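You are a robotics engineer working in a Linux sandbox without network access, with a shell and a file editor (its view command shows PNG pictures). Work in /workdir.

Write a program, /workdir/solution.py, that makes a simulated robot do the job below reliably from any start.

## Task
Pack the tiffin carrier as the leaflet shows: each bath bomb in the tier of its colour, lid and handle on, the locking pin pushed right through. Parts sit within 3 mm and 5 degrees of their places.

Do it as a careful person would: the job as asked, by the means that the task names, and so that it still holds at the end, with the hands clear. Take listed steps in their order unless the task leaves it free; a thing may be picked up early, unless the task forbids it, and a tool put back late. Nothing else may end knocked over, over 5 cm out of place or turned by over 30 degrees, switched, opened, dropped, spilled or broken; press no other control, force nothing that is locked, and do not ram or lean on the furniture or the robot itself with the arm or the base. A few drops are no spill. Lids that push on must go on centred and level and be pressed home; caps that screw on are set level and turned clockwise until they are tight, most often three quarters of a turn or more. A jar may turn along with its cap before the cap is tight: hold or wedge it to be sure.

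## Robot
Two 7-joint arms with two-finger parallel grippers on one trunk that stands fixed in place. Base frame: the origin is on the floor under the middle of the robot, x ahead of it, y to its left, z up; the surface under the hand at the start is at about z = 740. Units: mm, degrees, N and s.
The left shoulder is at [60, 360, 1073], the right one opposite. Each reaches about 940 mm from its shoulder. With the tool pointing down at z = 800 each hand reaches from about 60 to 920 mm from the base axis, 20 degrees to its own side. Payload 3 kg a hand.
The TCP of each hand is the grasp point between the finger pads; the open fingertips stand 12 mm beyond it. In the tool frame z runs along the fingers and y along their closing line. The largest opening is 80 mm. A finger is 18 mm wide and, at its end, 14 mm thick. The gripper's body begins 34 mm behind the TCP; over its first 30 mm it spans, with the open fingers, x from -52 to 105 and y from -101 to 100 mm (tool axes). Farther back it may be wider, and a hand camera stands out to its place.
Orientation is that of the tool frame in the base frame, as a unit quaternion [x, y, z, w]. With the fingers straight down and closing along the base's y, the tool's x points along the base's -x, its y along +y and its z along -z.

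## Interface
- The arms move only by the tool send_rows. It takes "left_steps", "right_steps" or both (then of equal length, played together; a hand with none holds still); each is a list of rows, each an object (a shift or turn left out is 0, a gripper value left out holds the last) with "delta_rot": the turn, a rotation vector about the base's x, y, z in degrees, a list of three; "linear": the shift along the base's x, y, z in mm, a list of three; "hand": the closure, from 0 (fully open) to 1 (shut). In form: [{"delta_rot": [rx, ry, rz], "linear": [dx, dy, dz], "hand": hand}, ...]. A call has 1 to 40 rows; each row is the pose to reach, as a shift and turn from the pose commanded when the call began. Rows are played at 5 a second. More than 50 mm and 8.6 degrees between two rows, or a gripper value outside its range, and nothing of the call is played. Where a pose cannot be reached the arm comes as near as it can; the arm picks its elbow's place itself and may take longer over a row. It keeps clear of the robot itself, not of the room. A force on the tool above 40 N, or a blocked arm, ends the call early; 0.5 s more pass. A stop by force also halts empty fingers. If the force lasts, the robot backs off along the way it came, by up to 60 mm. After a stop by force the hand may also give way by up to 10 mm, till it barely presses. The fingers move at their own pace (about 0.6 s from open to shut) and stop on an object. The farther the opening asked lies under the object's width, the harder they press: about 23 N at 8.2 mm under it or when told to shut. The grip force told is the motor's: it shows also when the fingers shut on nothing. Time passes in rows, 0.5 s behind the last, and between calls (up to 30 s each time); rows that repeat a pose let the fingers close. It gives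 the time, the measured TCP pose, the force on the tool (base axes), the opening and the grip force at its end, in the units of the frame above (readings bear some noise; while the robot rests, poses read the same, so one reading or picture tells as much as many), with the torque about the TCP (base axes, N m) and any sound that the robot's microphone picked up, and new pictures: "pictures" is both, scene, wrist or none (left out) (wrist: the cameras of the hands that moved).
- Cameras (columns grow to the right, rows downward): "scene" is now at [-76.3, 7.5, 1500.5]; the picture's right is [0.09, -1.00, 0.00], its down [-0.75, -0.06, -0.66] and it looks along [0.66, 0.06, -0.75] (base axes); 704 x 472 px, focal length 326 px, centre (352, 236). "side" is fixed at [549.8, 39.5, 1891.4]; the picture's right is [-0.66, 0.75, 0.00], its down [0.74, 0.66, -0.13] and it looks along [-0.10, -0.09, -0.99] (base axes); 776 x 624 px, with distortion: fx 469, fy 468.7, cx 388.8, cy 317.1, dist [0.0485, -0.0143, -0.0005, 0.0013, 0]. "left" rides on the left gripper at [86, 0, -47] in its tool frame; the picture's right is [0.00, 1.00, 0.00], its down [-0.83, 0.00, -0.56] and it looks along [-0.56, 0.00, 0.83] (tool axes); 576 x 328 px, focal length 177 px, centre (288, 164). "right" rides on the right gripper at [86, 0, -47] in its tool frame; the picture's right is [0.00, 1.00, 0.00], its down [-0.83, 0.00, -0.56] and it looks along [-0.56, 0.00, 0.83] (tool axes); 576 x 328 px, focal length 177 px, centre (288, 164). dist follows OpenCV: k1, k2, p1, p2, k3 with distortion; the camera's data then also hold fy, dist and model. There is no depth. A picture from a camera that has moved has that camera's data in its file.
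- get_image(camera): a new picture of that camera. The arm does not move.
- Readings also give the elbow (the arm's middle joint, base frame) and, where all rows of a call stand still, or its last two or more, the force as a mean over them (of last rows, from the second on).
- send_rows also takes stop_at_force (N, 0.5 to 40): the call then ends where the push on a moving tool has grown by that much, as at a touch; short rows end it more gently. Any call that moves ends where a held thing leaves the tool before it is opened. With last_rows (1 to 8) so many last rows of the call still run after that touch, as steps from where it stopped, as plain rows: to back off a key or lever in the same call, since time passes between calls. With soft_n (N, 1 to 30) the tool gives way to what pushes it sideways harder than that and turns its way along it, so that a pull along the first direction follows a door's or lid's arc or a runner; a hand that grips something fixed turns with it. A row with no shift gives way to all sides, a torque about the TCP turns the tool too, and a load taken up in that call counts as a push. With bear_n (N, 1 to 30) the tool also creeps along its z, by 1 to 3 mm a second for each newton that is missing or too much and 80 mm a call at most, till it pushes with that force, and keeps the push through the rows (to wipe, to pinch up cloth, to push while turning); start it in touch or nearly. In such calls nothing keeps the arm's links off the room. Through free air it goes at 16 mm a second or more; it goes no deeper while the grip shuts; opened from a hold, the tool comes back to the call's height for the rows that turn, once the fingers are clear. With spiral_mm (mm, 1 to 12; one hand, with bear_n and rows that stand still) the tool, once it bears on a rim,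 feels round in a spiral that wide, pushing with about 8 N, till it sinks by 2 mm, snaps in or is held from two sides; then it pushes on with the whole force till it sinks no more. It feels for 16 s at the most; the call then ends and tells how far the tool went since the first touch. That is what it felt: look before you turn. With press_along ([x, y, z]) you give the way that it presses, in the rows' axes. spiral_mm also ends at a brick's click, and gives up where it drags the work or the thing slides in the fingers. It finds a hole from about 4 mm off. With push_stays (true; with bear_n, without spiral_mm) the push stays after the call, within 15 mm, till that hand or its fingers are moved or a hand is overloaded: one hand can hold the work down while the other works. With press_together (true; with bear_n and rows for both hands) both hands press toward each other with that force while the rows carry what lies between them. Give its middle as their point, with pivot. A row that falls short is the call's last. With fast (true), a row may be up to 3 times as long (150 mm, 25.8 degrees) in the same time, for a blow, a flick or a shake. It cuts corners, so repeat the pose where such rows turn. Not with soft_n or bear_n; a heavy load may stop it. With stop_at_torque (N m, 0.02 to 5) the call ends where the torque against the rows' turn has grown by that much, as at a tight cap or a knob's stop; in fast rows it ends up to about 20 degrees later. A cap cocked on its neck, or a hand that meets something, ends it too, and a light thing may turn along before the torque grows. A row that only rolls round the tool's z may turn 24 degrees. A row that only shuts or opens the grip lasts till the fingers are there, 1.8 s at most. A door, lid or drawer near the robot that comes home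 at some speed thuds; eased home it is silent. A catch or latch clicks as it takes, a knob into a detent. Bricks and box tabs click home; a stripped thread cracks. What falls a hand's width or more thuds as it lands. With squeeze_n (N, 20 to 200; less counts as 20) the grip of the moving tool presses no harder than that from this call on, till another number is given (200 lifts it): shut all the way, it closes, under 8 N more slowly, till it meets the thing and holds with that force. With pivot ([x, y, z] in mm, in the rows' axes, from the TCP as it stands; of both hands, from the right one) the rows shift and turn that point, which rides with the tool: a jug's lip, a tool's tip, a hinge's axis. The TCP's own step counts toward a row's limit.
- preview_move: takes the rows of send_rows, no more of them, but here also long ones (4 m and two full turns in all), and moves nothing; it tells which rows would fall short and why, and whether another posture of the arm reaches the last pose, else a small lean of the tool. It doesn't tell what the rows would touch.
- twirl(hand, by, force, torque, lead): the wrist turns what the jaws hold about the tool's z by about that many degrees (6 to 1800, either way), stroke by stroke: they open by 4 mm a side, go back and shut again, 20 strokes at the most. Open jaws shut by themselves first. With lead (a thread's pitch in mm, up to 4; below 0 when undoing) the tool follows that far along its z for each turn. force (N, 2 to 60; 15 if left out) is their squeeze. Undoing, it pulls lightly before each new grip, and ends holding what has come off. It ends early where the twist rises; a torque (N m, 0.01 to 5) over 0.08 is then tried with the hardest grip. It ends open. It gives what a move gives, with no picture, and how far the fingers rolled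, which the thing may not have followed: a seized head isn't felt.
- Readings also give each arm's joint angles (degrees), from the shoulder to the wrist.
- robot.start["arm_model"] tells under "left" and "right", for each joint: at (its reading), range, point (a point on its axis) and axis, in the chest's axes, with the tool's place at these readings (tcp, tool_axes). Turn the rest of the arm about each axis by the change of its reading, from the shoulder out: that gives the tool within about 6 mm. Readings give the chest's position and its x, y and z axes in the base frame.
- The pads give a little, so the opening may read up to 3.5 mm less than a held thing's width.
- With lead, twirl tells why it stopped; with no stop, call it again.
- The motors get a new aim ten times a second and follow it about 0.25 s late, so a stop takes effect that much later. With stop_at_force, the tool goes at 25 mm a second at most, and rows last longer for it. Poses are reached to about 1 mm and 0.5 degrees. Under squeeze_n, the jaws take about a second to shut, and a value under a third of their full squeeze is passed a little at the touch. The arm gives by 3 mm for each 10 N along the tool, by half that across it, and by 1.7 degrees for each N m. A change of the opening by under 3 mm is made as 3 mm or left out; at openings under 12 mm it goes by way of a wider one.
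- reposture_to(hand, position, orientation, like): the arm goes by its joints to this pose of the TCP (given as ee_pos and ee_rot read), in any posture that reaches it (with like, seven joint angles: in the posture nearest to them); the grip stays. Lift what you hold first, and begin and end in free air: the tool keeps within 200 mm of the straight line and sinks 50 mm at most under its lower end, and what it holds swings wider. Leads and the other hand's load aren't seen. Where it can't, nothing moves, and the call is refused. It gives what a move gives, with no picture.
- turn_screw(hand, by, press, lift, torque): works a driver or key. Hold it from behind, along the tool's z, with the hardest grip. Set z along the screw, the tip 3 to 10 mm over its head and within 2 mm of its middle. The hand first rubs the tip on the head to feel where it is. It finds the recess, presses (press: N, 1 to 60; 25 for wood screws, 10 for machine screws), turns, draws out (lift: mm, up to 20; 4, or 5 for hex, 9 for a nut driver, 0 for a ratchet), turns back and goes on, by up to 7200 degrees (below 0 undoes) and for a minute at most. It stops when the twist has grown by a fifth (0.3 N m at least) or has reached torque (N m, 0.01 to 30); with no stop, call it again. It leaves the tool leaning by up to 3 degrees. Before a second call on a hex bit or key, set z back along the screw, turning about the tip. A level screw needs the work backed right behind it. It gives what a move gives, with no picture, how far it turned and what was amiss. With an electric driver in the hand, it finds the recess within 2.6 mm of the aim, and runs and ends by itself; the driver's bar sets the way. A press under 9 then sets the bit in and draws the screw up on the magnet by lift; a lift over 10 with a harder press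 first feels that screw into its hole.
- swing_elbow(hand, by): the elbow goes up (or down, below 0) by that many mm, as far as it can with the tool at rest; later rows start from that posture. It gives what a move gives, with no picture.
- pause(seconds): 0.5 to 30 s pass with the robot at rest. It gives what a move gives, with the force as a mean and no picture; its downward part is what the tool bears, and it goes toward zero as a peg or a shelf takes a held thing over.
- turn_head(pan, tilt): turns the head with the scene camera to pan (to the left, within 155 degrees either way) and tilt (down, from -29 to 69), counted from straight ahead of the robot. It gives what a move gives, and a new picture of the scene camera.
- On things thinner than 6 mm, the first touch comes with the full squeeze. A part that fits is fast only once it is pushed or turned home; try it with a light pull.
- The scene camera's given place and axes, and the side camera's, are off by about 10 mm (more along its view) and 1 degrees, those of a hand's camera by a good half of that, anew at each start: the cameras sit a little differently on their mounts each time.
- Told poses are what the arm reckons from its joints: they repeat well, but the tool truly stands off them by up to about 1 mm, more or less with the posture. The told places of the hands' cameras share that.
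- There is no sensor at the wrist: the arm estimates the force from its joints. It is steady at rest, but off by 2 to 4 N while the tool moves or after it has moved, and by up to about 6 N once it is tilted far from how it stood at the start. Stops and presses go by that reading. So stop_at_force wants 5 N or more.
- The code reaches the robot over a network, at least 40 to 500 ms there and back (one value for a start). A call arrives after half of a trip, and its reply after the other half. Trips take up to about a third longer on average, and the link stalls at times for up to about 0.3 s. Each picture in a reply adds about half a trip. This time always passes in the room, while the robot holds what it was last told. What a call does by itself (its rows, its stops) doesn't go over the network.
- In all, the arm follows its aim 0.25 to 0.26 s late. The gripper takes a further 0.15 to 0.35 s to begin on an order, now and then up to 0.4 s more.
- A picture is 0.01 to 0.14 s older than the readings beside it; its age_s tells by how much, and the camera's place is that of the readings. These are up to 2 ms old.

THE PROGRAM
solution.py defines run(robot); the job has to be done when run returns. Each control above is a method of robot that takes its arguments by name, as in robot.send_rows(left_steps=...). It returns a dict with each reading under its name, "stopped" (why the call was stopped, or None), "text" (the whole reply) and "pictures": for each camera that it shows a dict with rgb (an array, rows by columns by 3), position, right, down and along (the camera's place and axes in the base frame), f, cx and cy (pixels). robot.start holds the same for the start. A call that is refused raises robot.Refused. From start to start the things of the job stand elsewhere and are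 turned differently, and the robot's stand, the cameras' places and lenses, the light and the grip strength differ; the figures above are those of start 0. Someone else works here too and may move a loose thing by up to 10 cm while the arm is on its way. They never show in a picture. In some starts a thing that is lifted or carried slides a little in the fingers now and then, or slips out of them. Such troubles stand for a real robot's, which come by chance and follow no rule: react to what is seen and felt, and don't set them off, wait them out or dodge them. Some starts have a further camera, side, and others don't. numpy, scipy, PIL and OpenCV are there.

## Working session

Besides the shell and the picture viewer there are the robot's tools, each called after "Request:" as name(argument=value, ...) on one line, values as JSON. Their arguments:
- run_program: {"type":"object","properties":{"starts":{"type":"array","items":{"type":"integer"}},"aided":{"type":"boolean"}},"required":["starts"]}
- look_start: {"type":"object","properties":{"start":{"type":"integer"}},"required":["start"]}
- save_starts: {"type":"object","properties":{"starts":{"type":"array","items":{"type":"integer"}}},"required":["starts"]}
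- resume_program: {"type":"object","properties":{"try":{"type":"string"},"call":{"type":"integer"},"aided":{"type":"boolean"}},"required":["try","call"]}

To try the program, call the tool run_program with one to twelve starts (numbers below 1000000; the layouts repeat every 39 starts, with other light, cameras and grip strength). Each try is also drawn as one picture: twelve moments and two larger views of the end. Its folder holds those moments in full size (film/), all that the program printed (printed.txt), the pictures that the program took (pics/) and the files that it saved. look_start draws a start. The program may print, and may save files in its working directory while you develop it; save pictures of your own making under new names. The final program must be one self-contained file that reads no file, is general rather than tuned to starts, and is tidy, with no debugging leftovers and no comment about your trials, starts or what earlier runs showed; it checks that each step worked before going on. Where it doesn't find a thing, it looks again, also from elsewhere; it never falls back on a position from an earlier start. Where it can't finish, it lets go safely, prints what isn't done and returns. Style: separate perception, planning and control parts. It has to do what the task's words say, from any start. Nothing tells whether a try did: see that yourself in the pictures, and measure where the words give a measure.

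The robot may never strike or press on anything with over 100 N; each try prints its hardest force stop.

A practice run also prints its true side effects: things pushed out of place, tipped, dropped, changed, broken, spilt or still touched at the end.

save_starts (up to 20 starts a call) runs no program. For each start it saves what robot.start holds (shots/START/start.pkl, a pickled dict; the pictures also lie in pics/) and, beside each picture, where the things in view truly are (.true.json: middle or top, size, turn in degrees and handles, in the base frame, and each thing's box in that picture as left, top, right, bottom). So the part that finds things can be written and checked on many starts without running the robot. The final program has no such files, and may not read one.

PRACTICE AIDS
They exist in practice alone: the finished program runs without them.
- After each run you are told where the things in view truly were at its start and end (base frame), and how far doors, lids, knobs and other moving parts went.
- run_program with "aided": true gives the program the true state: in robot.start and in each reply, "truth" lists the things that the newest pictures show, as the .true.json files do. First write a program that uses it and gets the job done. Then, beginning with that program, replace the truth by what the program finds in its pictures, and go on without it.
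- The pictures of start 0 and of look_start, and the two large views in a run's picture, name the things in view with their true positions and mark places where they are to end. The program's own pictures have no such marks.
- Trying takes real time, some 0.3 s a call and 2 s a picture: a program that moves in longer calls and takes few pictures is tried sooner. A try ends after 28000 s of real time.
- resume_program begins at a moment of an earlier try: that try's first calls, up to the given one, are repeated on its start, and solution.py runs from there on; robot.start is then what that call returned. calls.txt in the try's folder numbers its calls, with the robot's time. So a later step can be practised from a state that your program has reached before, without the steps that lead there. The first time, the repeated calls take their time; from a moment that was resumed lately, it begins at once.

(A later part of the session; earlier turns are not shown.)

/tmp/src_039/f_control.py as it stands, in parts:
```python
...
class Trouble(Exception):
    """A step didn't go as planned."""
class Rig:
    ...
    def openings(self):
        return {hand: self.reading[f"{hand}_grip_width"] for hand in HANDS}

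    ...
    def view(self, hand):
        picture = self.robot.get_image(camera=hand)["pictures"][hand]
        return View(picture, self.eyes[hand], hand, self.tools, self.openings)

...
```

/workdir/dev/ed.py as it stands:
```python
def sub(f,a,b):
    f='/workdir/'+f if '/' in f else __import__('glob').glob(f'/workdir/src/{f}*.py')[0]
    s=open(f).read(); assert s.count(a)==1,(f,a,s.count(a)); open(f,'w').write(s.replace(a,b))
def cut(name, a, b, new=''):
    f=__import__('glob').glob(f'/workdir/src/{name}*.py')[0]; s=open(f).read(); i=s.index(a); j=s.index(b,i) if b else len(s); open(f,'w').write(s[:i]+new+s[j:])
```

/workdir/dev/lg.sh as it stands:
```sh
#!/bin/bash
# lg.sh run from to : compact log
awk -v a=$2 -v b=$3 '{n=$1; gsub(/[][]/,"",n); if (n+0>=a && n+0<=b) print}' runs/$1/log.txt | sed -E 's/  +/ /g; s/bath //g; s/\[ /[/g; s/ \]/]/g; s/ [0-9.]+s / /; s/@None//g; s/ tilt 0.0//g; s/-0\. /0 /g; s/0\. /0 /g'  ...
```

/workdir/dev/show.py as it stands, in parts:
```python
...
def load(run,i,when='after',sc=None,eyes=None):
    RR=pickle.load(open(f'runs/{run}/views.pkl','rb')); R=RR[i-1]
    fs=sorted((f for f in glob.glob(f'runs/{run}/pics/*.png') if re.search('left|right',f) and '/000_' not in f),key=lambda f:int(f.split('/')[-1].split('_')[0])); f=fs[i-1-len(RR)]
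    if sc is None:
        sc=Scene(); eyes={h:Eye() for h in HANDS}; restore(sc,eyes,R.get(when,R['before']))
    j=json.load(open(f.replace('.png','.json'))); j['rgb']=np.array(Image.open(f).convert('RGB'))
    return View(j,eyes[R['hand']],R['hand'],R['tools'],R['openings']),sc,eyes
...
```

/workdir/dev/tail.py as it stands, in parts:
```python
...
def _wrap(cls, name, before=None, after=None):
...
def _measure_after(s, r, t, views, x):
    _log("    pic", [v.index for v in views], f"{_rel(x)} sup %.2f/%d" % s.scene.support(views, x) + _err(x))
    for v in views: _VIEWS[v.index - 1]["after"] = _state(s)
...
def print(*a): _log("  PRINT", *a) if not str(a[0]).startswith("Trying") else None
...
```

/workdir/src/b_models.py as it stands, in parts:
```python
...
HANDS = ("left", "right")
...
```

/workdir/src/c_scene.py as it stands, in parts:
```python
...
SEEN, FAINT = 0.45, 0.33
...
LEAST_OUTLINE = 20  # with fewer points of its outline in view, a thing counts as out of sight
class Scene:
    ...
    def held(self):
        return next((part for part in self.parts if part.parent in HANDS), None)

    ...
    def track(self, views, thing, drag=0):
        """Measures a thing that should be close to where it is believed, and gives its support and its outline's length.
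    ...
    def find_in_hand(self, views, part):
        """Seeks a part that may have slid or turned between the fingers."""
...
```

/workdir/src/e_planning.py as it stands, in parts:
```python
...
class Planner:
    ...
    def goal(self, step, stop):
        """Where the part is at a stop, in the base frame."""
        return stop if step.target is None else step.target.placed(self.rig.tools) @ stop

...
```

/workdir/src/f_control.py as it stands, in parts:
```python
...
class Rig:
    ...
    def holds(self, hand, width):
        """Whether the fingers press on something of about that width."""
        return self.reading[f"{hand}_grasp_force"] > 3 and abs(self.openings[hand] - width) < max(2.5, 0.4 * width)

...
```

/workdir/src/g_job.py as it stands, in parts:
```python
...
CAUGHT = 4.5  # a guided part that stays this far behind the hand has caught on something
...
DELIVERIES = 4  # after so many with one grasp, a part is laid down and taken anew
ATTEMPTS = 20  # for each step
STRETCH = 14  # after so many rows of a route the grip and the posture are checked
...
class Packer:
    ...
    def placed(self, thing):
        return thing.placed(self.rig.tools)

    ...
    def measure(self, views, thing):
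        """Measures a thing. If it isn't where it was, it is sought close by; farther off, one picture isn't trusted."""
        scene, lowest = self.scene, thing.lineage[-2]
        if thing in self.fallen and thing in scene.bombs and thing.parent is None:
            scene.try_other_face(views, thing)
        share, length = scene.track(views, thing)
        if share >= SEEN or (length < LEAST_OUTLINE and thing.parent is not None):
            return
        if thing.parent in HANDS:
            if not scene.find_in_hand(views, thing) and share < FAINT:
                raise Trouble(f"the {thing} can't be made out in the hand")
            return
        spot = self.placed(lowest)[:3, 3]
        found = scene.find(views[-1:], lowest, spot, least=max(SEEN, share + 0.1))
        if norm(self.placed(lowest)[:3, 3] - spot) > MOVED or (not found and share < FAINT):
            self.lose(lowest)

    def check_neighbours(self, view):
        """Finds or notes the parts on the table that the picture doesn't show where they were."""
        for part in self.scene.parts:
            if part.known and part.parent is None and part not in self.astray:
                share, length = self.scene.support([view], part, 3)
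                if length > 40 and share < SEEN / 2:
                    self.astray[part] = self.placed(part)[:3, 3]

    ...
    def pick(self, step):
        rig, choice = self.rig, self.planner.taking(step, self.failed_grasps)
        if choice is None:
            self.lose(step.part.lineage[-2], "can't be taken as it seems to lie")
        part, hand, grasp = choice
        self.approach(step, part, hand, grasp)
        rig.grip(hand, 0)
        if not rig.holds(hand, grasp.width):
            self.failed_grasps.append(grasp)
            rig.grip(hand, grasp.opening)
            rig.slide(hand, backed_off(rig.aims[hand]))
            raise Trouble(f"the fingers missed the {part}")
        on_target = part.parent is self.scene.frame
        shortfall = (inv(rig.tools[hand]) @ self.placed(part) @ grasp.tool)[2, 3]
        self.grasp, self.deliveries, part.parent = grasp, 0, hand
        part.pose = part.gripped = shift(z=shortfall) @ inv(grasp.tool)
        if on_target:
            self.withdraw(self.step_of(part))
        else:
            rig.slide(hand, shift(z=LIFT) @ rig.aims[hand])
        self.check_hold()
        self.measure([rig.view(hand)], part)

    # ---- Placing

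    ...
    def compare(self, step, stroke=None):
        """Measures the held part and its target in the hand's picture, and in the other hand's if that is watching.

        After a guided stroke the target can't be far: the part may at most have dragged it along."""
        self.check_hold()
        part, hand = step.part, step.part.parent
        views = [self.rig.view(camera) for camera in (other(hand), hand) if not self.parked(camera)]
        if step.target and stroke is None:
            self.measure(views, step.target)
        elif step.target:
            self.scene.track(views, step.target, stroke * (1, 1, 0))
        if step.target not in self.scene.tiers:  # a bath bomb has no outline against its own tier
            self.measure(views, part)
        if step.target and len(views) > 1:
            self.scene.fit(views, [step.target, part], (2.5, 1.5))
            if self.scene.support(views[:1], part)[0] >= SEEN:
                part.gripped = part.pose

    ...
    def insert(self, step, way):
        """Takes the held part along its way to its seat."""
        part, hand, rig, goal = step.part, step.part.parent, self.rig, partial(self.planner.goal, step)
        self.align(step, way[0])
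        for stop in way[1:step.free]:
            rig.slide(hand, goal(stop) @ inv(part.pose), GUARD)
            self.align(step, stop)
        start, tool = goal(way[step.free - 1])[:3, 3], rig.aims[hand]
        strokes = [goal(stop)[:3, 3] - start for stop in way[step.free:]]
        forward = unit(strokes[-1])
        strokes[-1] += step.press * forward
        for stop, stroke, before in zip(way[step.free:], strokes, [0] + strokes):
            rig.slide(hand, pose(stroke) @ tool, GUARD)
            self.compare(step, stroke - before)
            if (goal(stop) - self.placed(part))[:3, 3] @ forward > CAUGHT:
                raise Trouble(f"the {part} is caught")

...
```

```bash
cd /workdir && python - <<'EOF'
import pickle,sys
import numpy as np
V=pickle.load(open('runs/041_start2/views.pkl','rb'))
last=None
for v in V[95:]:
    t=v['truth']
    s=[(n,t[n]['centre'],t[n]['tilt']) for n in ('blue bath bomb','blue tier','lid') if n in t]
    if s!=last: print(v['index'],v['calls'],s)
    last=s
EOF
dev/lg.sh 041_start2 370 520 'slide True\|route\|cpu\|elbow\|left \[\|reposture\| go ' 180
```

```text
96 345 [('blue bath bomb', [462.0, 55.0, 866.0], 0), ('blue tier', [461.0, 54.0, 867.0], 0), ('lid', [592.0, -257.0, 755.0], 0)]
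100 360 [('blue bath bomb', [462.0, 55.0, 866.0], 0), ('blue tier', [461.0, 54.0, 867.0], 0), ('lid', [592.0, -257.0, 790.0], 0)]
101 368 [('blue bath bomb', [462.0, 55.0, 866.0], 0), ('blue tier', [461.0, 54.0, 867.0], 0), ('lid', [459.0, 53.0, 957.0], 1)]
102 370 [('blue bath bomb', [462.0, 55.0, 866.0], 0), ('blue tier', [461.0, 54.0, 867.0], 0), ('lid', [460.0, 52.0, 958.0], 2)]
103 385 [('blue bath bomb', [462.0, 61.0, 866.0], 0), ('blue tier', [461.0, 54.0, 867.0], 0), ('lid', [461.0, 54.0, 895.0], 0)]
[370] pic [102] frame [461. 53. 740.] yaw -99.4 sup 0.62/171 ERR [1. -1. -0.1] -0.4
[370] pic [102] lid@right slip [-0.7 0.2 0.9 -1.8 0.6 0.3] sup 0.93/89 ERR [1. 0.3 -2.1] T2
[370] INJECT lid ('align', 0)
[371] grip right 25.5 -> 25.4 0.0
[373] grip right 0 -> 0.0 16.4
[373] LOSE lid {'name': 'tiffin lid', 'centre': [461.0, 54.0, 895.0], 'size': [88.0, 88.0, 30.0], 'yaw': -85.0, 'tilt': 0, 'foot_top_z': [880.0, 910.0]}
[373] TROUBLE the lid has left the fingers
[374] ADVANCE lid None [lid]
[388] track [103, 104] lid@frame [0.1 -1.2 141.2] yaw 20.0 tilt 0.2 sup 0.95/166 ERR [-1.2 -0.9 0.2]
[388] FIND [103, 104] lid 0.0 ERR [-1.2 -0.9 0.2]
[388] ADVANCE handle None []
[389] grip left 36 -> 36.2 0.1
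[393] pic [105] handle [601.9 -62.5 743.9] yaw 138.4 tilt 4.9 sup 0.80/132 ERR [-0.7 -0.6 -0.7] -0.6 T5
[395] pic [105, 106] handle [602.3 -62.7 743.9] yaw 138.4 tilt 4.9 sup 0.79/267 ERR [-0.3 -0.8 -0.7] -0.6 T5
[397] grip left 0 -> 15.4 23.2
[399] pic [107] handle@left slip [0 0.3 -0.4 -0.4 0.1 -0.] sup 0.82/125 ERR [-0.6 -0.7 -0.1] -0.2 T5
[402] align [0 0 202.7]
[403] pic [108] frame [460.1 53.2 740.] yaw -99.2 sup 0.59/201 ERR [0.1 -0.8 -0.1] -0.2
[403] pic [108] handle@left slip [0.2 0.2 -0.5 -0.5 0.2 -0.3] sup 0.81/97 ERR [-1. -0.5 -0.] -0.0
[405] pic [109] frame [460.2 53.2 740.] yaw -99.1 sup 0.59/208 ERR [0.2 -0.8 -0.1] -0.1
[405] pic [109] handle@left slip [0.2 0.3 -1.1 -0.5 0 -0.3] sup 0.84/102 ERR [-0.9 -0.7 -0.2] -0.1
[406] align [0 0 190.7]
[407] pic [110] frame [460.2 53.2 740.] yaw -99.2 sup 0.57/214 ERR [0.2 -0.8 -0.1] -0.2
[407] pic [110] handle@left slip [0.4 0.2 -1. -0.4 0.1 -0.4] sup 0.83/95 ERR [-0.8 -0.5 0.3] 0.0
[409] pic [111] frame [460.2 53.3 740.] yaw -99.1 sup 0.58/216 ERR [0.2 -0.7 -0.1] -0.1
[409] pic [111] handle@left slip [0.4 0.1 -0.9 -0.5 0.1 -0.3] sup 0.81/91 ERR [-0.6 -0.5 0.3] 0.5
[411] pic [112] handle@left slip [0.7 0.3 -0.8 -0.4 0.2 -0.4] sup 0.83/100 ERR [-0.8 -0.2 -0.2] 0.6
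[411] at [-0.7 0.2 180.3] ERR [0.2 -0.5 -0.1] -0.1
[413] pic [113] handle@left slip [0.7 -0.1 -0.9 -0.5 0.6 -0.5] sup 0.81/97 ERR [-0.6 -0.3 0.3] 0.7
[413] at [-1. 0.1 164.8] ERR [0.5 -0.8 -0.1] -0.1
[414] grip left 27.4 -> 27.3 0.1
[416] track [114] handle@frame [-0.9 0 163.5] yaw 179.4 tilt 1.5 sup 0.73/108 ERR [-1. -0.9 -1.] 0.5
[416] ADVANCE locking pin None []
[417] grip right 26 -> 25.9 0.1
[422] pic [115] locking pin [530.5 -158.6 746.7] yaw 100.0 tilt 1.6 sup 0.85/105 ERR [0.8 0.6 0.3] -0.0 T2
[424] pic [115, 116] locking pin [530.3 -158.6 746.7] yaw 100.0 tilt 1.6 sup 0.91/227 ERR [0.6 0.5 0.3] 0.0 T2
[426] grip right 0 -> 13.8 23.3
[428] pic [117] locking pin@right slip [0 0.4 -0.3 -0.2 0 0.] sup 0.92/131 ERR [0.4 1. 0.8] -0.2 T2
[428] ADVANCE locking pin right []
[433] align [190.3 0 176.2]
[435] pic [119, 120] frame [461.1 54. 740.] yaw -100.0 sup 0.75/506 ERR [1.1 0 -0.1] -1.0
[435] pic [119, 120] locking pin@right slip [0.2 -0.4 -0.1 -0.2 -0.3 0.2] sup 0.88/183 ERR [0.4 1.3 0.6] 0.1 T15
[435] at [190.6 2.9 176.] ERR [1.2 0.1 -0.1] -1.1 locking pin@right slip [0.2 -0.4 0 -0.2 -0.3 0.2] ERR [0.4 1.3 0.6] 0.1 T15
[438] pic [121, 122] frame [461.6 54.6 740.] yaw -100.0 sup 0.75/507 ERR [1.6 0.6 -0.1] -1.0
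[438] pic [121, 122] locking pin@right slip [0.3 -0.4 -0.2 -0.3 -0.4 0.3] sup 0.87/181 ERR [1.2 0.8 0.3] -0.1 T15
[438] at [190.8 -0.9 176.7] ERR [1.6 0.5 -0.1] -1.0 locking pin@right slip [0.6 -0.4 -0.3 -0.4 -0.5 0.4] ERR [1.2 0.9 0.5] -0.1 T15
[441] pic [123, 124] frame [461.4 54.1 740.] yaw -100.0 sup 0.76/503 ERR [1.4 0.1 -0.1] -1.0
[441] pic [123, 124] locking pin@right slip [0.4 -0.2 -0.1 -0.3 -0.6 0.2] sup 0.89/182 ERR [1.1 1. 0.1] 0.1 T15
[441] at [189.8 0.2 176.8] ERR [1.4 0 -0.1] -1.0 locking pin@right slip [0.8 -0.2 -0.3 -0.3 -0.5 0.2] ERR [1.3 1.2 0.5] 0.0 T15
[444] pic [125, 126] locking pin@right slip [0.3 -0.1 -0.4 -0.4 -0.9 0.3] sup 0.84/186 ERR [0.7 0.9 0.2] 0.1 T15
[444] at [175.2 -0.2 176.7] ERR [1.4 0.4 -0.1] -0.9 locking pin@right slip [0.5 -0.1 -0.6 -0.4 -0.9 0.3] ERR [0.8 1. 0.5] 0.0 T15
[447] pic [127, 128] locking pin@right slip [0.3 -0.1 -0.2 -0.3 -0.8 0.2] sup 0.85/171 ERR [0.5 1.3 -0.] 0.1 T15
[447] at [158.9 -0.6 176.2] ERR [1.4 0.7 -0.1] -0.7 locking pin@right slip [0.4 -0.1 -0.3 -0.3 -0.7 0.2] ERR [0.6 1.4 0.2] 0.1 T15
[448] INJECT locking pin ('stroke', 3)
[449] grip right 18.8 -> 18.6 0.0
[451] grip right 0 -> 0.0 18.5
[451] LOSE locking pin {'name': 'locking pin', 'centre': [447.0, -24.0, 908.0], 'size': [139.0, 14.0, 14.0], 'yaw': -100.0, 'tilt': 15, 'foot_top_z': [883.0, 933.0]}
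[451] TROUBLE the locking pin has left the fingers
[452] ADVANCE locking pin None [locking pin]
[461] track [129, 130] locking pin@frame [116.9 -2.6 164.5] yaw 175.6 tilt 15.7 sup 0.44/101 ERR [4.3 12.1 0.4] -4.1 T15
[461] FIND [129, 130] locking pin 0.0 ERR [1.2 1.5 -163.3] 0.1 T15
[466] track [129, 130, 131] locking pin@frame [96.6 0.1 165.9] yaw -179.5 tilt 17.2 sup 0.39/143 ERR [6.1 32.1 5.5] 0.8 T15
[466] FIND [129, 130, 131] locking pin 0.0 ERR [1.2 1.5 -163.3] 0.1 T15
[466] FALLEN [129, 130, 131] locking pin [439.3 -72.2 894.4] yaw 79.9 tilt 25.2 0.95 ERR [0.8 -0.8 -0.5] -0.1 T15 5s
[466] ADVANCE locking pin frame []
[467] grip left 26 -> 27.3 0.1
[474] pic [132] frame [460.8 53.9 740.] yaw -99.2 sup 0.71/358 ERR [0.8 -0.1 -0.1] -0.2
[476] pic [132, 133] frame [460.6 53.7 740.] yaw -99.3 sup 0.71/744 ERR [0.6 -0.3 -0.1] -0.3
[478] grip left 0 -> 13.8 23.1
[480] pic [134] locking pin@left slip [0.5 0.7 1.2 0 0 -0.] sup 0.90/123 ERR [-0.8 -1.3 2.5] 1.5 T12
[485] align [190.3 0 176.2]
[487] pic [136, 137] frame [460.7 53.2 740.] yaw -99.2 sup 0.70/444 ERR [0.7 -0.8 -0.1] -0.2
[487] pic [136, 137] locking pin@left slip [0.4 1.1 1.2 0.1 -3.2 -0.1] sup 0.89/183 ERR [0.4 -1.1 -0.3] 0.4 T6
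[487] at [189.3 -0.2 176.7] ERR [0.7 -0.9 -0.1] -0.3 locking pin@left slip [1.2 1.1 0.9 0.1 -3. -0.1] ERR [0 -0.7 0.6] 0.5 T6
[490] pic [138, 139] frame [460.5 53.1 740.] yaw -99.4 sup 0.72/455 ERR [0.5 -0.9 -0.1] -0.4
[490] pic [138, 139] locking pin@left slip [1.2 1.2 1.1 0.1 -3.6 -0.1] sup 0.89/181 ERR [0.6 -0.5 0.1] -0.0 T6
[490] at [190 0.2 176.4] ERR [0.5 -0.8 -0.1] -0.4 locking pin@left slip [1.9 1.2 0.8 0.1 -3.4 -0.1] ERR [0.2 -0.2 0.9] 0.1 T6
[493] pic [140, 141] frame [460.5 53.4 740.] yaw -99.4 sup 0.73/455 ERR [0.5 -0.6 -0.1] -0.4
[493] pic [140, 141] locking pin@left slip [1.2 1. 0.9 0.1 -3.9 -0.1] sup 0.92/178 ERR [0.2 -0.6 -0.5] 0.4 T6
[493] at [190.4 0.2 176.5] ERR [0.5 -0.6 -0.1] -0.4 locking pin@left slip [1.9 1. 0.5 0.1 -3.7 -0.1] ERR [-0.2 -0.2 0.3] 0.5 T6
[496] pic [142, 143] locking pin@left slip [1.5 0.7 0.5 0.1 -3.8 -0.2] sup 0.85/182 ERR [-0.4 -0.1 0.6] 0.4 T6
[496] at [175.5 -0.6 176.7] ERR [0.2 -0.8 -0.1] -0.0 locking pin@left slip [2.1 0.7 0.2 0.1 -3.7 -0.2] ERR [-0.7 0.2 1.3] 0.5 T6
[499] pic [144, 145] locking pin@left slip [1.8 1.3 0.4 0.1 -3.1 -0.2] sup 0.86/169 ERR [-0.2 0.2 0.5] 0.8 T5
[499] at [158. -1.1 177.] ERR [0.5 -0.8 -0.1] -0.1 locking pin@left slip [2.5 1.3 0.1 0.1 -2.9 -0.1] ERR [-0.6 0.5 1.3] 0.9 T5
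[502] pic [146, 147] locking pin@left slip [2.5 0.8 0.3 0.2 -2.8 -0.2] sup 0.86/148 ERR [-0.7 0.7 0.9] -0.0 T5
[502] at [127.3 -0.1 176.9] ERR [0.6 -1. -0.1] -0.6 locking pin@left slip [2.7 0.9 0.2 0.2 -2.8 -0.2] ERR [-0.8 0.7 1.2] 0.0 T5
[505] pic [148, 149] locking pin@left slip [2.7 1. 0 0.4 -3.8 -0.4] sup 0.75/109 ERR [0 0.6 0.1] -0.2 T5
[505] at [92.5 -0.7 176.7] ERR [0.8 -0.4 -0.1] 0.2 locking pin@left slip [2.6 1. 0.1 0.4 -3.2 -0.4] ERR [-0.2 0.6 0.6] 0.1 T5
[508] pic [150, 151] locking pin@left slip [2.3 0.2 0.3 -0.1 -3.7 -0.1] sup 0.71/54 ERR [0 -0.1 -0.5] -0.7 T5
[508] at [52.4 -1.2 176.] ERR [0.8 -0.6 -0.1] 0.1 locking pin@left slip [2.4 0.2 0.3 -0.1 -3.4 -0.1] ERR [-0.2 0 -0.] -0.6 T5
[509] grip left 24.0 -> 24.0 0.2
[511] track [152] locking pin@frame [53.2 -0.4 175.6] yaw 179.8 tilt 30.0 sup 0.71/43 ERR [0 -0.3 -0.1] -0.6
```

```bash
cd /workdir && dev/lg.sh 041_start10 130 270 'slide True\|route\|cpu\|elbow\|left \[\|reposture\| go ' 200
```

```text
[131] align [0 0 58.]
[132] pic [42] yellow tier [349.2 81. 740.] yaw -7.5 sup 0.60/104 ERR [0.2 1. 0.] 0.5
[133] INJECT yellow bomb ('aside', 35)
[134] grip left 52.4 -> 52.5 0.0
[136] grip left 0 -> 0.0 28.1
[136] LOSE yellow bomb {'name': 'yellow bomb', 'centre': [359.0, 71.0, 772.0], 'size': [49.0, 49.0, 22.0], 'yaw': -19.0, 'tilt': 90, 'foot_top_z': [737.0, 806.0]}
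[136] TROUBLE the yellow bomb has left the fingers
[137] ADVANCE yellow bomb None [yellow bomb]
[139] in_tier 43 yellow tier False [353.8 115.7] ERR [-5.2 44.7 -21.8] T90
[147] in_tier 44 yellow tier False [353.8 115.7] ERR [-5.2 44.7 -21.8] T90
[147] in_tier 44 pink tier False [353.8 115.7] ERR [-5.2 44.7 -21.8] T90
[147] FIND [43, 44] yellow bomb 0.0 ERR [-5.2 44.7 -21.8] T90
[153] in_tier 45 yellow tier False [353.8 115.7] ERR [-5.2 44.7 -21.8] T90
[153] in_tier 45 pink tier False [353.8 115.7] ERR [-5.2 44.7 -21.8] T90
[153] FIND [43, 44, 45] yellow bomb 0.0 ERR [-5.2 44.7 -21.8] T90
[153] FALLEN [43, 44, 45] yellow bomb [352. 102.1 764.2] yaw 152.5 tilt 85.5 0.81 ERR [-2.2 40.2 -7.] T90 2s
[153] ADVANCE yellow bomb None []
[153] LOSE yellow bomb {'name': 'yellow bomb', 'centre': [359.0, 71.0, 772.0], 'size': [49.0, 49.0, 22.0], 'yaw': -19.0, 'tilt': 90, 'foot_top_z': [737.0, 806.0]}
[153] TROUBLE the yellow bomb can't be taken as it seems to lie
[153] ADVANCE yellow bomb None [yellow bomb]
[156] in_tier 46 yellow tier False [352. 102.1] ERR [-2.2 40.2 -7.] T90
[162] in_tier 47 yellow tier False [352. 102.1] ERR [-2.2 40.2 -7.] T90
[162] in_tier 47 pink tier False [352. 102.1] ERR [-2.2 40.2 -7.] T90
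[162] FIND [46, 47] yellow bomb 0.0 ERR [-2.2 40.2 -7.] T90
[166] in_tier 48 yellow tier False [352. 102.1] ERR [-2.2 40.2 -7.] T90
[166] in_tier 48 pink tier False [352. 102.1] ERR [-2.2 40.2 -7.] T90
[166] FIND [46, 47, 48] yellow bomb 0.0 ERR [-2.2 40.2 -7.] T90
[166] FALLEN [46, 47, 48] yellow bomb [352. 102.1 764.2] yaw 152.5 tilt 85.5 0.0 ERR [-2.2 40.2 -7.] T90 2s
[173] in_tier 49 yellow tier False [352. 102.1] ERR [-2.2 40.2 -7.] T90
[173] FIND [46, 47, 48, 49] yellow bomb 0.0 ERR [-2.2 40.2 -7.] T90
[173] FALLEN [47, 48, 49] yellow bomb [341.8 60.1 760.4] yaw 2.5 tilt 6.8 0.85 ERR [-16. -10.6 -1.4] T90 3s
[173] ADVANCE yellow bomb None []
[174] grip left 62 -> 61.5 0.0
[179] FIND [50] yellow bomb 0.0 ERR [-16. -10.6 -1.4] T90
[179] pic [50] yellow bomb [341.8 60.1 760.4] yaw 2.5 tilt 6.8 sup 0.30/15 ERR [-16. -10.6 -1.4] T90
[181] FIND [51] yellow bomb 0.0 ERR [-14.8 -10.8 -1.] T90
[181] LOSE yellow bomb {'name': 'yellow bomb', 'centre': [359.0, 71.0, 772.0], 'size': [49.0, 49.0, 22.0], 'yaw': -19.0, 'tilt': 90, 'foot_top_z': [737.0, 806.0]}
[181] TROUBLE the yellow bomb isn't where it was
[181] ADVANCE yellow bomb None [yellow bomb]
[184] in_tier 52 yellow tier False [343. 60.1] ERR [-14.8 -10.8 -1.] T90
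[189] in_tier 53 yellow tier False [343. 60.1] ERR [-14.8 -10.8 -1.] T90
[189] in_tier 53 pink tier False [343. 60.1] ERR [-14.8 -10.8 -1.] T90
[189] FIND [52, 53] yellow bomb 0.0 ERR [-14.8 -10.8 -1.] T90
[193] in_tier 54 yellow tier False [343. 60.1] ERR [-14.8 -10.8 -1.] T90
[193] in_tier 54 pink tier False [343. 60.1] ERR [-14.8 -10.8 -1.] T90
[193] FIND [52, 53, 54] yellow bomb 0.0 ERR [-14.8 -10.8 -1.] T90
[193] FALLEN [52, 53, 54] yellow bomb [344.8 62.7 761.8] yaw -4.4 tilt 5.0 0.85 ERR [-14.3 -9.2 0.] T90 2s
[193] ADVANCE yellow bomb None []
[194] grip left 62 -> 61.5 0.2
[196] pic [55] yellow bomb [344.8 62.7 761.8] yaw -4.4 tilt 5.0 sup 0.60/10 ERR [-14.3 -9.2 0.] T90
[198] pic [55, 56] yellow bomb [344.8 62.7 761.8] yaw -4.4 tilt 5.0 sup 0.68/20 ERR [-14.3 -9.2 0.] T90
[200] grip left 0 -> 31.8 36.1
[202] TRUEMOVE yellow tier [350 81. 759. -7. 0.] -> [360 85. 794. -19. 1.] tool [344.7 61.2 817.2]
[202] pic [57] yellow bomb@left slip [0 0 0.4 0 0 -0.] sup 0.05/17 ERR [-9.3 -0.9 0.1] T95
[205] align [0 0 58.]
[206] TRUEMOVE yellow tier [360 85. 794. -19. 1.] -> [366. 102. 794. -22. 4.] tool [349.3 81.7 819.2]
[206] FIND [58] yellow tier 0.0 ERR [-16.9 -20.2 -35.] 14.6 T4
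[206] LOSE yellow tier {'name': 'yellow tier', 'centre': [366.0, 102.0, 794.0], 'size': [108.0, 88.0, 38.0], 'yaw': -22.0, 'tilt': 4, 'foot_top_z': [770.0, 817.0]}
[206] TROUBLE the yellow tier isn't where it was
[210] TRUEMOVE yellow tier [366. 102. 794. -22. 4.] -> [306. 108. 986. 5. 4.] tool [301. 81.5 1011.6]
[213] TRUEMOVE yellow tier [306. 108. 986. 5. 4.] -> [380 41. 986. 164. 4.] tool [394.6 65.3 1011.7]
[213] FIND [59, 60] yellow tier 0.0 ERR [-30.9 40.8 -227.] 8.6 T4
[215] TRUEMOVE yellow tier [380 41. 986. 164. 4.] -> [384. 118. 987. -96. 4.] tool [358. 129. 1011.6]
[215] FIND [59, 60, 61] yellow tier 0.0 ERR [-34.9 -36.2 -228.] 88.6 T4
[215] FALLEN [59, 60, 61] yellow tier [349.1 81.8 740.] yaw -7.4 0.0 ERR [-34.9 -36.2 -228.] 88.6 T4 8s
[217] TRUEMOVE yellow tier [384. 118. 987. -96. 4.] -> [406. 357. 1034. 4. 4.] tool [400.3 330.1 1059.5]
[217] FIND [59, 60, 61, 62] yellow tier 0.0 ERR [-56.9 -275.2 -275.] -11.4 T4
[217] FALLEN [60, 61, 62] yellow tier [349.1 81.8 740.] yaw -7.4 0.0 ERR [-56.9 -275.2 -275.] -11.4 T4 7s
[220] TRUEMOVE yellow tier [406. 357. 1034. 4. 4.] -> [548. 404. 1035. -66. 4.] tool [519.7 400.2 1060.3]
[220] FIND [59, 60, 61, 62, 63] yellow tier 0.0 ERR [-198.9 -322.2 -276.] 58.6 T4
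[220] FALLEN [61, 62, 63] yellow tier [349.1 81.8 740.] yaw -7.4 0.0 ERR [-198.9 -322.2 -276.] 58.6 T4 6s
[222] TRUEMOVE yellow tier [548. 404. 1035. -66. 4.] -> [619. 172. 1035. -166. 4.] tool [619.7 199.9 1060.3]
[222] FIND [59, 60, 61, 62, 63, 64] yellow tier 0.0 ERR [-269.9 -90.2 -276.] -21.4 T4
[222] FALLEN [62, 63, 64] yellow tier [349.1 81.8 740.] yaw -7.4 0.0 ERR [-269.9 -90.2 -276.] -21.4 T4 7s
[225] TRUEMOVE yellow tier [619. 172. 1035. -166. 4.] -> [567. 74. 1035. -86. 4.] tool [540.1 80.3 1059.4]
[225] FIND [60, 61, 62, 63, 64, 65] yellow tier 0.0 ERR [-217.9 7.8 -276.] 78.6 T4
[225] FALLEN [63, 64, 65] yellow tier [349.1 81.8 740.] yaw -7.4 0.0 ERR [-217.9 7.8 -276.] 78.6 T4 7s
[228] TRUEMOVE yellow tier [567. 74. 1035. -86. 4.] -> [441. 67. 1036. 14. 4.] tool [440 39.8 1060.7]
[228] FIND [61, 62, 63, 64, 65, 66] yellow tier 0.0 ERR [-91.9 14.8 -277.] -21.4 T4
[228] FALLEN [64, 65, 66] yellow tier [349.1 81.8 740.] yaw -7.4 0.0 ERR [-91.9 14.8 -277.] -21.4 T4 7s
[230] TRUEMOVE yellow tier [441. 67. 1036. 14. 4.] -> [494. 140 1035. 84. 4.] tool [519.9 130.3 1060.2]
[230] FIND [62, 63, 64, 65, 66, 67] yellow tier 0.0 ERR [-144.9 -58.2 -276.] 88.6 T4
[230] FALLEN [65, 66, 67] yellow tier [349.1 81.8 740.] yaw -7.4 0.0 ERR [-144.9 -58.2 -276.] 88.6 T4 6s
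[230] TROUBLE the yellow tier is nowhere to be seen
[232] TRUEMOVE yellow tier [494. 140 1035. 84. 4.] -> [306. 108. 987. 4. 4.] tool [300.4 81.8 1011.9]
[235] TRUEMOVE yellow tier [306. 108. 987. 4. 4.] -> [380 41. 987. 164. 4.] tool [394.2 65.1 1012.3]
[235] FIND [68, 69] yellow tier 0.0 ERR [-30.9 40.8 -228.] 8.6 T4
[237] TRUEMOVE yellow tier [380 41. 987. 164. 4.] -> [383. 118. 987. -96. 4.] tool [357.2 129. 1012.]
[237] FIND [68, 69, 70] yellow tier 0.0 ERR [-33.9 -36.2 -228.] 88.6 T4
[237] FALLEN [68, 69, 70] yellow tier [349.1 81.8 740.] yaw -7.4 0.0 ERR [-33.9 -36.2 -228.] 88.6 T4 8s
[239] TRUEMOVE yellow tier [383. 118. 987. -96. 4.] -> [406. 356. 1035. 4. 4.] tool [399.4 329.6 1060.3]
[239] FIND [68, 69, 70, 71] yellow tier 0.0 ERR [-56.9 -274.2 -276.] -11.4 T4
[239] FALLEN [69, 70, 71] yellow tier [349.1 81.8 740.] yaw -7.4 0.0 ERR [-56.9 -274.2 -276.] -11.4 T4 7s
[242] TRUEMOVE yellow tier [406. 356. 1035. 4. 4.] -> [548. 403. 1035. -66. 4.] tool [519.9 399.6 1060.6]
[242] FIND [68, 69, 70, 71, 72] yellow tier 0.0 ERR [-198.9 -321.2 -276.] 58.6 T4
[242] FALLEN [70, 71, 72] yellow tier [349.1 81.8 740.] yaw -7.4 0.0 ERR [-198.9 -321.2 -276.] 58.6 T4 6s
[244] TRUEMOVE yellow tier [548. 403. 1035. -66. 4.] -> [619. 172. 1035. -166. 3.] tool [619.9 200.2 1059.4]
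[244] FIND [68, 69, 70, 71, 72, 73] yellow tier 0.0 ERR [-269.9 -90.2 -276.] -21.4 T3
[244] FALLEN [71, 72, 73] yellow tier [349.1 81.8 740.] yaw -7.4 0.0 ERR [-269.9 -90.2 -276.] -21.4 T3 7s
[248] TRUEMOVE yellow tier [619. 172. 1035. -166. 3.] -> [567. 73. 1035. -86. 4.] tool [539.7 79.8 1059.7]
[248] FIND [69, 70, 71, 72, 73, 74] yellow tier 0.0 ERR [-217.9 8.8 -276.] 78.6 T4
[248] FALLEN [72, 73, 74] yellow tier [349.1 81.8 740.] yaw -7.4 0.0 ERR [-217.9 8.8 -276.] 78.6 T4 7s
[251] TRUEMOVE yellow tier [567. 73. 1035. -86. 4.] -> [441. 68. 1035. 14. 4.] tool [440.1 40.2 1059.6]
[251] FIND [70, 71, 72, 73, 74, 75] yellow tier 0.0 ERR [-91.9 13.8 -276.] -21.4 T4
[251] FALLEN [73, 74, 75] yellow tier [349.1 81.8 740.] yaw -7.4 0.0 ERR [-91.9 13.8 -276.] -21.4 T4 8s
[253] TRUEMOVE yellow tier [441. 68. 1035. 14. 4.] -> [494. 140 1035. 84. 3.] tool [519.9 130.3 1059.9]
[253] FIND [71, 72, 73, 74, 75, 76] yellow tier 0.0 ERR [-144.9 -58.2 -276.] 88.6 T3
[253] FALLEN [74, 75, 76] yellow tier [349.1 81.8 740.] yaw -7.4 0.0 ERR [-144.9 -58.2 -276.] 88.6 T3 6s
[253] TROUBLE the yellow tier is nowhere to be seen
[255] align [380 -40 775.]
[256] TRUEMOVE yellow tier [494. 140 1035. 84. 3.] -> [376. -13. 771. 25. 4.] tool [380.1 -40.1 796.1]
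[256] FIND_IN_HAND yellow bomb False
[256] TROUBLE the yellow bomb can't be made out in the hand
[258] align [380 -40 775.]
[259] FIND_IN_HAND yellow bomb False
[259] TROUBLE the yellow bomb can't be made out in the hand
[261] align [380 -40 775.]
[262] FIND_IN_HAND yellow bomb False
[262] TROUBLE the yellow bomb can't be made out in the hand
```

```bash
cd /workdir && dev/lg.sh 041_start1 100 260 'slide True\|route\|cpu\|elbow\|left \[\|reposture\| go ' 170; echo ......; dev/lg.sh 041_start1 260 430 'slide True\|route\|cpu\|elbow\|left \[\|reposture\| go \|pic \|grip\|align\| at ' 170
```

```text
[100] INJECT green tier ('aside', 80)
[101] SOUND ['heard: thud']
[101] grip left 8.1 -> 8.4 0.1
[103] grip left 0 -> 0.0 26.1
[103] LOSE green tier {'name': 'green tier', 'centre': [650.0, 59.0, 765.0], 'size': [108.0, 88.0, 38.0], 'yaw': -97.0, 'tilt': 10, 'foot_top_z': [738.0, 792.0]}
[103] TROUBLE the green tier has left the fingers
[104] ADVANCE green tier None [green tier]
[106] TRUEMOVE leaflet [789. 44. 873. -92. 0.] -> [798. 44. 873. -92. 0.] tool [611.7 56.7 1012.3]
[108] track [32, 33] green tier@frame [0 0 122.9] yaw 180.0 sup 0.06/215 ERR [-68.9 5.5 116.9] 1.4 T10
[108] FIND [32, 33] green tier 0.0 ERR [10.3 -2. -6.] 1.1 T10
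[113] track [32, 33, 34] green tier@frame [0 0 122.9] yaw 180.0 sup 0.04/295 ERR [-68.9 5.5 116.9] 1.4 T10
[113] FIND [32, 33, 34] green tier 0.0 ERR [10.3 -2. -6.] 1.1 T10
[113] FALLEN [32, 33, 34] green tier [645.5 57.9 746.8] yaw 83.1 tilt 10.1 0.9 ERR [-1.1 -0.9 0.5] 0.1 T10 8s
[113] ADVANCE green tier None []
[114] grip right 16 -> 16.1 0.0
[122] pic [35] green tier [646.9 57.7 745.7] yaw 83.0 tilt 9.7 sup 0.91/136 ERR [0.1 -1.2 -0.6] -0.0 T10
[122] in_tier 35 green tier True [0.5 -4.] ERR [-0.3 -1.2 -2.] T10
[122] TROUBLE the green tier has moved
[122] ADVANCE green bomb green tier []
[123] grip right 16 -> 16.1 0.0
[128] pic [36] green tier [646.9 57.7 745.9] yaw 83.0 tilt 9.8 sup 0.94/136 ERR [0.1 -1.1 -0.4] -0.0 T10
[128] in_tier 36 green tier True [0.5 -4.] ERR [-0.2 -1.2 -1.8] T10
[130] pic [36, 37] green tier [646.7 57.8 745.6] yaw 83.0 tilt 9.8 sup 0.94/276 ERR [-0.1 -1.1 -0.7] 0.0 T10
[132] grip right 0 -> 3.1 36.5
[134] pic [38] green tier@right slip [-0.3 0.1 0.7 -0.1 0.1 0.7] sup 0.91/147 ERR [-0.5 -0.4 -1.4] 0.4 T10
[134] ADVANCE green bomb green tier []
[138] align [680 -300 775.]
[139] pic [39] green tier@right slip [-0.4 0 0.1 -0.5 0 0.7] sup 0.89/148 ERR [-1.1 0.1 -0.3] -0.0 T1
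[141] pic [40] green tier@right slip [-0.4 0.1 0.5 -0.3 0 0.7] sup 0.90/149 ERR [-0.7 -0.1 -0.6] -0.0
[142] grip right 12.1 -> 12.1 0.1
[144] pic [41] green tier [679.4 -299.6 740.] yaw 0.2 sup 0.94/135 ERR [-1.6 0.4 0.] 0.2
[145] in_tier 42 green tier True [1. -4.5] ERR [-1.4 -0.1 -0.8]
[147] pic [42, 43] green tier [680.3 -300.8 740.] yaw 0.1 sup 0.94/267 ERR [-0.7 -0.8 0.] 0.1
[147] in_tier 43 green tier True [0.5 -4.5] ERR [-1.2 -1.3 -0.8]
[149] pic [42, 43, 44] green tier [680 -299.7 740.] yaw 0.0 sup 0.94/401 ERR [-1. 0.3 0.] 0.0
[149] in_tier 44 green tier True [0.5 -4.5] ERR [-1.5 -0.2 -0.8]
[152] pic [42, 43, 44, 45] green tier [680.9 -300.3 740.] yaw -0.0 sup 0.92/526 ERR [-0.1 -0.3 0.] -0.0
[152] in_tier 45 green tier True [1. -4.5] ERR [-0.1 -0.8 -0.8]
[152] ADVANCE green bomb green tier []
[153] grip right 44 -> 44.3 0.0
[155] pic [46] green tier [681.2 -300.6 740.] yaw 0.1 sup 0.95/155 ERR [0.2 -0.6 0.] 0.1
[155] in_tier 46 green tier True [1. -4.5] ERR [0.2 -1.1 -0.8]
[157] pic [46, 47] green tier [681. -300.6 740.] yaw -0.1 sup 0.94/298 ERR [0 -0.6 0.] -0.1
[159] grip right 51.4 -> 51.1 0.1
[161] grip right 0 -> 47.4 36.2
[163] pic [48] green bomb@right slip [0 0 -0.6 0 -0.2 -0.] sup 0.82/23 ERR [0.2 -0.8 -0.7]
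[163] ADVANCE green bomb right []
[167] align [460 -40 775.]
[168] pic [49] green bomb@right slip [0.1 -0.5 -1.2 -0.2 2.4 -0.1] sup 0.83/67 ERR [-0.1 -2.1 -0.1]
[170] pic [50] green bomb@right slip [0.1 -0.1 -1.4 0 2.1 0.] sup 0.85/67 ERR [-0.5 -1.7 0.5]
[171] grip right 50.5 -> 50.5 0.0
[173] pic [51] green bomb [460.9 -39.9 740.] yaw -19.9 sup 0.90/64 ERR [-0.1 -0.9 -0.8]
[173] ADVANCE green bomb None []
[174] grip right 62 -> 61.4 0.0
[176] pic [52] green bomb [460.4 -39.7 740.] yaw -20.0 sup 0.93/64 ERR [-0.6 -0.7 -0.8]
[178] pic [52, 53] green bomb [460.7 -39.4 740.] yaw -19.7 sup 0.91/136 ERR [-0.3 -0.4 -0.8]
[180] grip right 0 -> 48.0 36.2
[182] pic [54] green bomb@right slip [0.3 -0.5 0 -0.9 -0.2 -0.] sup 0.81/58 ERR [-0.1 0.1 -1.3]
[182] ADVANCE green bomb right []
[185] align [0 0 58.]
[186] pic [55] green tier [680.5 -300.8 740.] yaw -0.2 sup 0.94/120 ERR [-0.5 -0.8 0.] -0.2
[188] pic [56] green tier [680.4 -300.8 740.] yaw 0.1 sup 0.94/119 ERR [-0.6 -0.8 0.] 0.1
[190] at [-0.6 -0.3 13.8] ERR [-0.7 -0.6 0.] 0.1
[191] grip right 51.1 -> 51.1 0.1
[193] grip right 40 -> 47.1 35.4
[194] grip right 0 -> 47.1 35.4
[194] TROUBLE the green bomb stayed in the fingers
[194] ADVANCE green bomb right []
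[197] align [0 0 58.]
[198] pic [58] green tier [680.8 -301.3 740.] yaw -0.1 sup 0.92/117 ERR [-1.2 -0.3 0.] -0.1
[200] pic [59] green tier [680.5 -301.5 740.] yaw -0.3 sup 0.94/116 ERR [-1.5 -0.5 0.] -0.3
[202] at [0.2 0 13.4] ERR [-1.4 -0.7 0.] -0.1
[203] grip right 50.2 -> 50.2 0.0
[205] grip right 40 -> 40.3 0.1
[207] in_tier 61 green tier True [-1.5 1.5] ERR [-0.8 -0.4 -0.8]
[207] ADVANCE green tier None []
[208] grip right 16 -> 16.1 0.1
[210] pic [62] green tier [680.9 -301.2 740.] yaw -0.2 sup 0.94/135 ERR [-1.1 -0.2 0.] -0.2
[210] in_tier 62 green tier True [-1.5 1.5] ERR [-0.6 0.3 -0.8]
[212] pic [62, 63] green tier [680.5 -301.2 740.] yaw -0.2 sup 0.94/276 ERR [-1.5 -0.2 0.] -0.2
[214] grip right 0 -> 3.1 36.4
[216] pic [64] green tier@right slip [-0.1 -0.2 1.5 -0.5 -0.1 0.8] sup 0.90/148 ERR [-0.5 -0.2 -0.9] 0.1 T1
[216] ADVANCE green tier right []
[219] align [0 0 201.7]
[220] pic [65] frame [581.8 64. 740.] yaw -96.2 sup 0.88/79 ERR [-0.2 -1. -0.1] -0.2
[220] pic [65] green tier@right slip [-0.7 -0.1 1.4 -0.8 -0.1 0.9] sup 0.87/146 ERR [-0.1 0 -0.8] 0.3 T1
[222] pic [66] frame [581.8 63.7 740.] yaw -96.1 sup 0.87/79 ERR [-0.2 -1.3 -0.1] -0.1
[222] pic [66] green tier@right slip [-0.4 0 1.6 -0.8 0 0.9] sup 0.89/146 ERR [0.4 -0.3 -1.2] -0.1
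[223] align [0 0 170.2]
[224] pic [67] frame [581.9 63.9 740.] yaw -96.2 sup 0.81/85 ERR [-0.1 -1.1 -0.1] -0.2
[224] pic [67] green tier@right slip [-0.4 -0.4 1.4 -1.1 -0.1 1.] sup 0.90/130 ERR [0 -0.4 -0.6] -0.2
[226] pic [68] green tier@right slip [-0.5 -0.4 1.4 -1. -0.1 1.] sup 0.87/123 ERR [-0.2 -0.4 -0.4] -0.2
[226] at [0.2 -0.3 155.6] ERR [0.1 -1.2 -0.1] 0.1
[228] pic [69] green tier@right slip [-0.3 0 1.5 -0.6 0.1 1.1] sup 0.87/111 ERR [-0.1 -0.6 -0.5] -0.4
[228] at [1.6 -0.4 5.5] ERR [0.5 -0.2 -0.1] 0.4
[229] grip right 11.8 -> 11.8 0.0
[231] track [70] green tier@frame [-0.3 0.3 5.8] yaw -179.9 tilt 0.7 sup 0.92/101 ERR [-0.2 -0.5 -0.2] -0.3
[232] in_tier 71 green tier True [-0.5 3.] ERR [-0.8 -1.1 -1.]
[236] pic [71, 72] frame [582.1 64.6 740.] yaw -96.1 sup 0.84/491 ERR [0.1 -0.4 -0.1] -0.1
[236] in_tier 72 green tier True [-1.5 3.5] ERR [-0.5 -0.5 -1.]
[241] pic [71, 72, 73] frame [581.8 64.5 740.] yaw -96.2 sup 0.84/728 ERR [-0.2 -0.5 -0.1] -0.2
[241] in_tier 73 green tier True [-1.5 3.] ERR [-0.3 -0.7 -1.]
[247] pic [71, 72, 73, 74] frame [582.2 64.3 740.] yaw -96.1 sup 0.84/944 ERR [0.2 -0.7 -0.1] -0.1
[247] in_tier 74 green tier True [-1.5 3.5] ERR [-0.4 -0.8 -1.]
[247] ADVANCE green bomb green tier []
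[248] grip right 16 -> 15.8 0.0
[253] pic [75] frame [582. 63.8 740.] yaw -96.1 sup 0.88/251 ERR [0 -1.2 -0.1] -0.1
[255] pic [75, 76] frame [582. 64.3 740.] yaw -96.0 sup 0.79/491 ERR [0 -0.7 -0.1] 0.0
[257] grip right 0 -> 3.1 35.8
[259] pic [77] green tier@right slip [0.4 -0.1 1. -1.5 0.1 -0.2] sup 0.88/138 ERR [0 0.1 -0.8] 0.1 T2
[259] ADVANCE green bomb green tier []
......
[269] in_tier 81 green tier True [-1. 3.] ERR [-1.5 -0.7 -0.8]
[271] in_tier 82 green tier True [-1. 3.5] ERR [-1. -0.8 -0.8]
[274] in_tier 83 green tier True [-1. 3.] ERR [-1.3 -0.2 -0.8]
[278] in_tier 84 green tier True [-0.5 3.] ERR [0.2 -0.9 -0.8]
[278] ADVANCE green tier None []
[282] in_tier 85 green tier True [-1. 3.] ERR [-1.4 -0.5 -0.8]
[288] ADVANCE green tier right []
[303] track [92] green tier@frame [0.3 -0.5 5.4] yaw 179.8 tilt 0.9 sup 0.91/101 ERR [0.2 -0.7 -0.6] -0.3
[304] in_tier 93 green tier True [-0.5 3.5] ERR [-0.3 -1.4 -1.]
[308] in_tier 94 green tier True [-1.5 4.] ERR [0.1 -0.4 -1.]
[313] in_tier 95 green tier True [-1.5 4.5] ERR [-0.6 -0.5 -1.]
[318] in_tier 96 green tier True [-1.5 4.] ERR [0 -0.4 -1.]
[318] ADVANCE yellow bomb None []
[342] in_tier 102 yellow tier True [-0.5 -0.5] ERR [-1.1 -0.6 -0.8]
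[342] ADVANCE yellow tier None []
[350] in_tier 103 yellow tier True [-0.5 0.] ERR [0.2 -1.6 -0.8]
[356] ADVANCE yellow tier right []
[373] track [112] yellow tier@frame [0.3 -0.4 39.7] yaw -180.0 tilt 0.2 sup 0.86/89 ERR [0.2 -0.3 -0.3] 0.1
[374] in_tier 113 yellow tier True [-0.5 0.5] ERR [-0.1 -0.7 -1.]
[374] ADVANCE pink bomb None []
[400] in_tier 119 pink tier True [0.5 -0.5] ERR [-1.6 -0.5 -0.8]
[400] ADVANCE pink tier None []
[409] in_tier 120 pink tier True [0.5 -0.5] ERR [-0.2 -0.9 -0.8]
[415] ADVANCE pink tier right []
```

```bash
cd /workdir && cat > /tmp/e2.py <<'EOF'
exec(open('dev/ed.py').read())
sub('g_job', '''        if thing.parent in HANDS:
            if not scene.find_in_hand(views, thing) and share < FAINT:
                raise Trouble(f"the {thing} can't be made out in the hand")
            return
        spot =''', '''        spot =''')
sub('g_job', '''    def check_neighbours(self, view):''', '''    def measure_load(self, views):
        """Measures the part in hand, which may have slid or turned. Gives False if it can't be made out."""
        part = self.scene.held()
        share, length = self.scene.track(views, part)
        return share >= SEEN or length < LEAST_OUTLINE or self.scene.find_in_hand(views, part) or share >= FAINT

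    def check_neighbours(self, view):''')
sub('g_job', '''        self.measure([rig.view(hand)], part)

    # ---- Placing''', '''        self.measure_load([rig.view(hand)])

    # ---- Placing''')
sub('g_job', '''        if step.target not in self.scene.tiers:  # a bath bomb has no outline against its own tier
            self.measure(views, part)
''', '''        if step.target in self.scene.tiers:  # a bath bomb has no outline against its own tier
            return
        if not self.measure_load(views) and step.target:
            raise Trouble(f"the {part} can't be made out in the hand")
''')
sub('g_job', '''            if (goal(stop) - self.placed(part))[:3, 3] @ forward > CAUGHT:''', '''            if step.target and (goal(stop) - self.placed(part))[:3, 3] @ forward > CAUGHT:''')
sub('g_job', 'ATTEMPTS = 20 ', 'ATTEMPTS = 28 ')
sub('f_control', 'abs(self.openings[hand] - width) < max(2.5, 0.4 * width)', 'abs(self.openings[hand] - width) < np.clip(0.4 * width, 2.5, 8)')
EOF
python /tmp/e2.py
cat >> dev/tail.py <<'EOF'
_wrap(Packer, "measure_load", after=lambda s, r, t, views: _measure_after(s, r, t, views, s.scene.held()))
EOF
sed -n '/def compare/,/def align/p' src/g_job.py
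grep -c "stayed in the fingers" runs/0[34]*/log.txt | grep -v ":0" | tr '\n' ' '; echo; cat runs/0[34]*/log.txt | grep -c "grip .* 40 ->"
```

```text
    def compare(self, step, stroke=None):
        """Measures the held part and its target in the hand's picture, and in the other hand's if that is watching.

        After a guided stroke the target can't be far: the part may at most have dragged it along."""
        self.check_hold()
        part, hand = step.part, step.part.parent
        views = [self.rig.view(camera) for camera in (other(hand), hand) if not self.parked(camera)]
        if step.target and stroke is None:
            self.measure(views, step.target)
        elif step.target:
            self.scene.track(views, step.target, stroke * (1, 1, 0))
        if step.target in self.scene.tiers:  # a bath bomb has no outline against its own tier
            return
        if not self.measure_load(views) and step.target:
            raise Trouble(f"the {part} can't be made out in the hand")
        if step.target and len(views) > 1:
            self.scene.fit(views, [step.target, part], (2.5, 1.5))
            if self.scene.support(views[:1], part)[0] >= SEEN:
                part.gripped = part.pose

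    def align(self, step, stop):
runs/030_start13/log.txt:2 runs/030_start24/log.txt:2 runs/030_start38/log.txt:2 runs/030_start8/log.txt:2 runs/031_start11/log.txt:5 runs/031_start15/log.txt:2 runs/031_start17/log.txt:8 runs/031_start18/log.txt:4 runs/031_start21/log.txt:1 runs/037_start54/log.txt:1 runs/037_start57/log.txt:1 runs/037_start62/log.txt:2 runs/037_start71/log.txt:1 runs/037_start75/log.txt:1 runs/039_start62/log.txt:1 runs/039_start75/log.txt:2 runs/040_start12/log.txt:1 runs/041_start1/log.txt:2 
178
```

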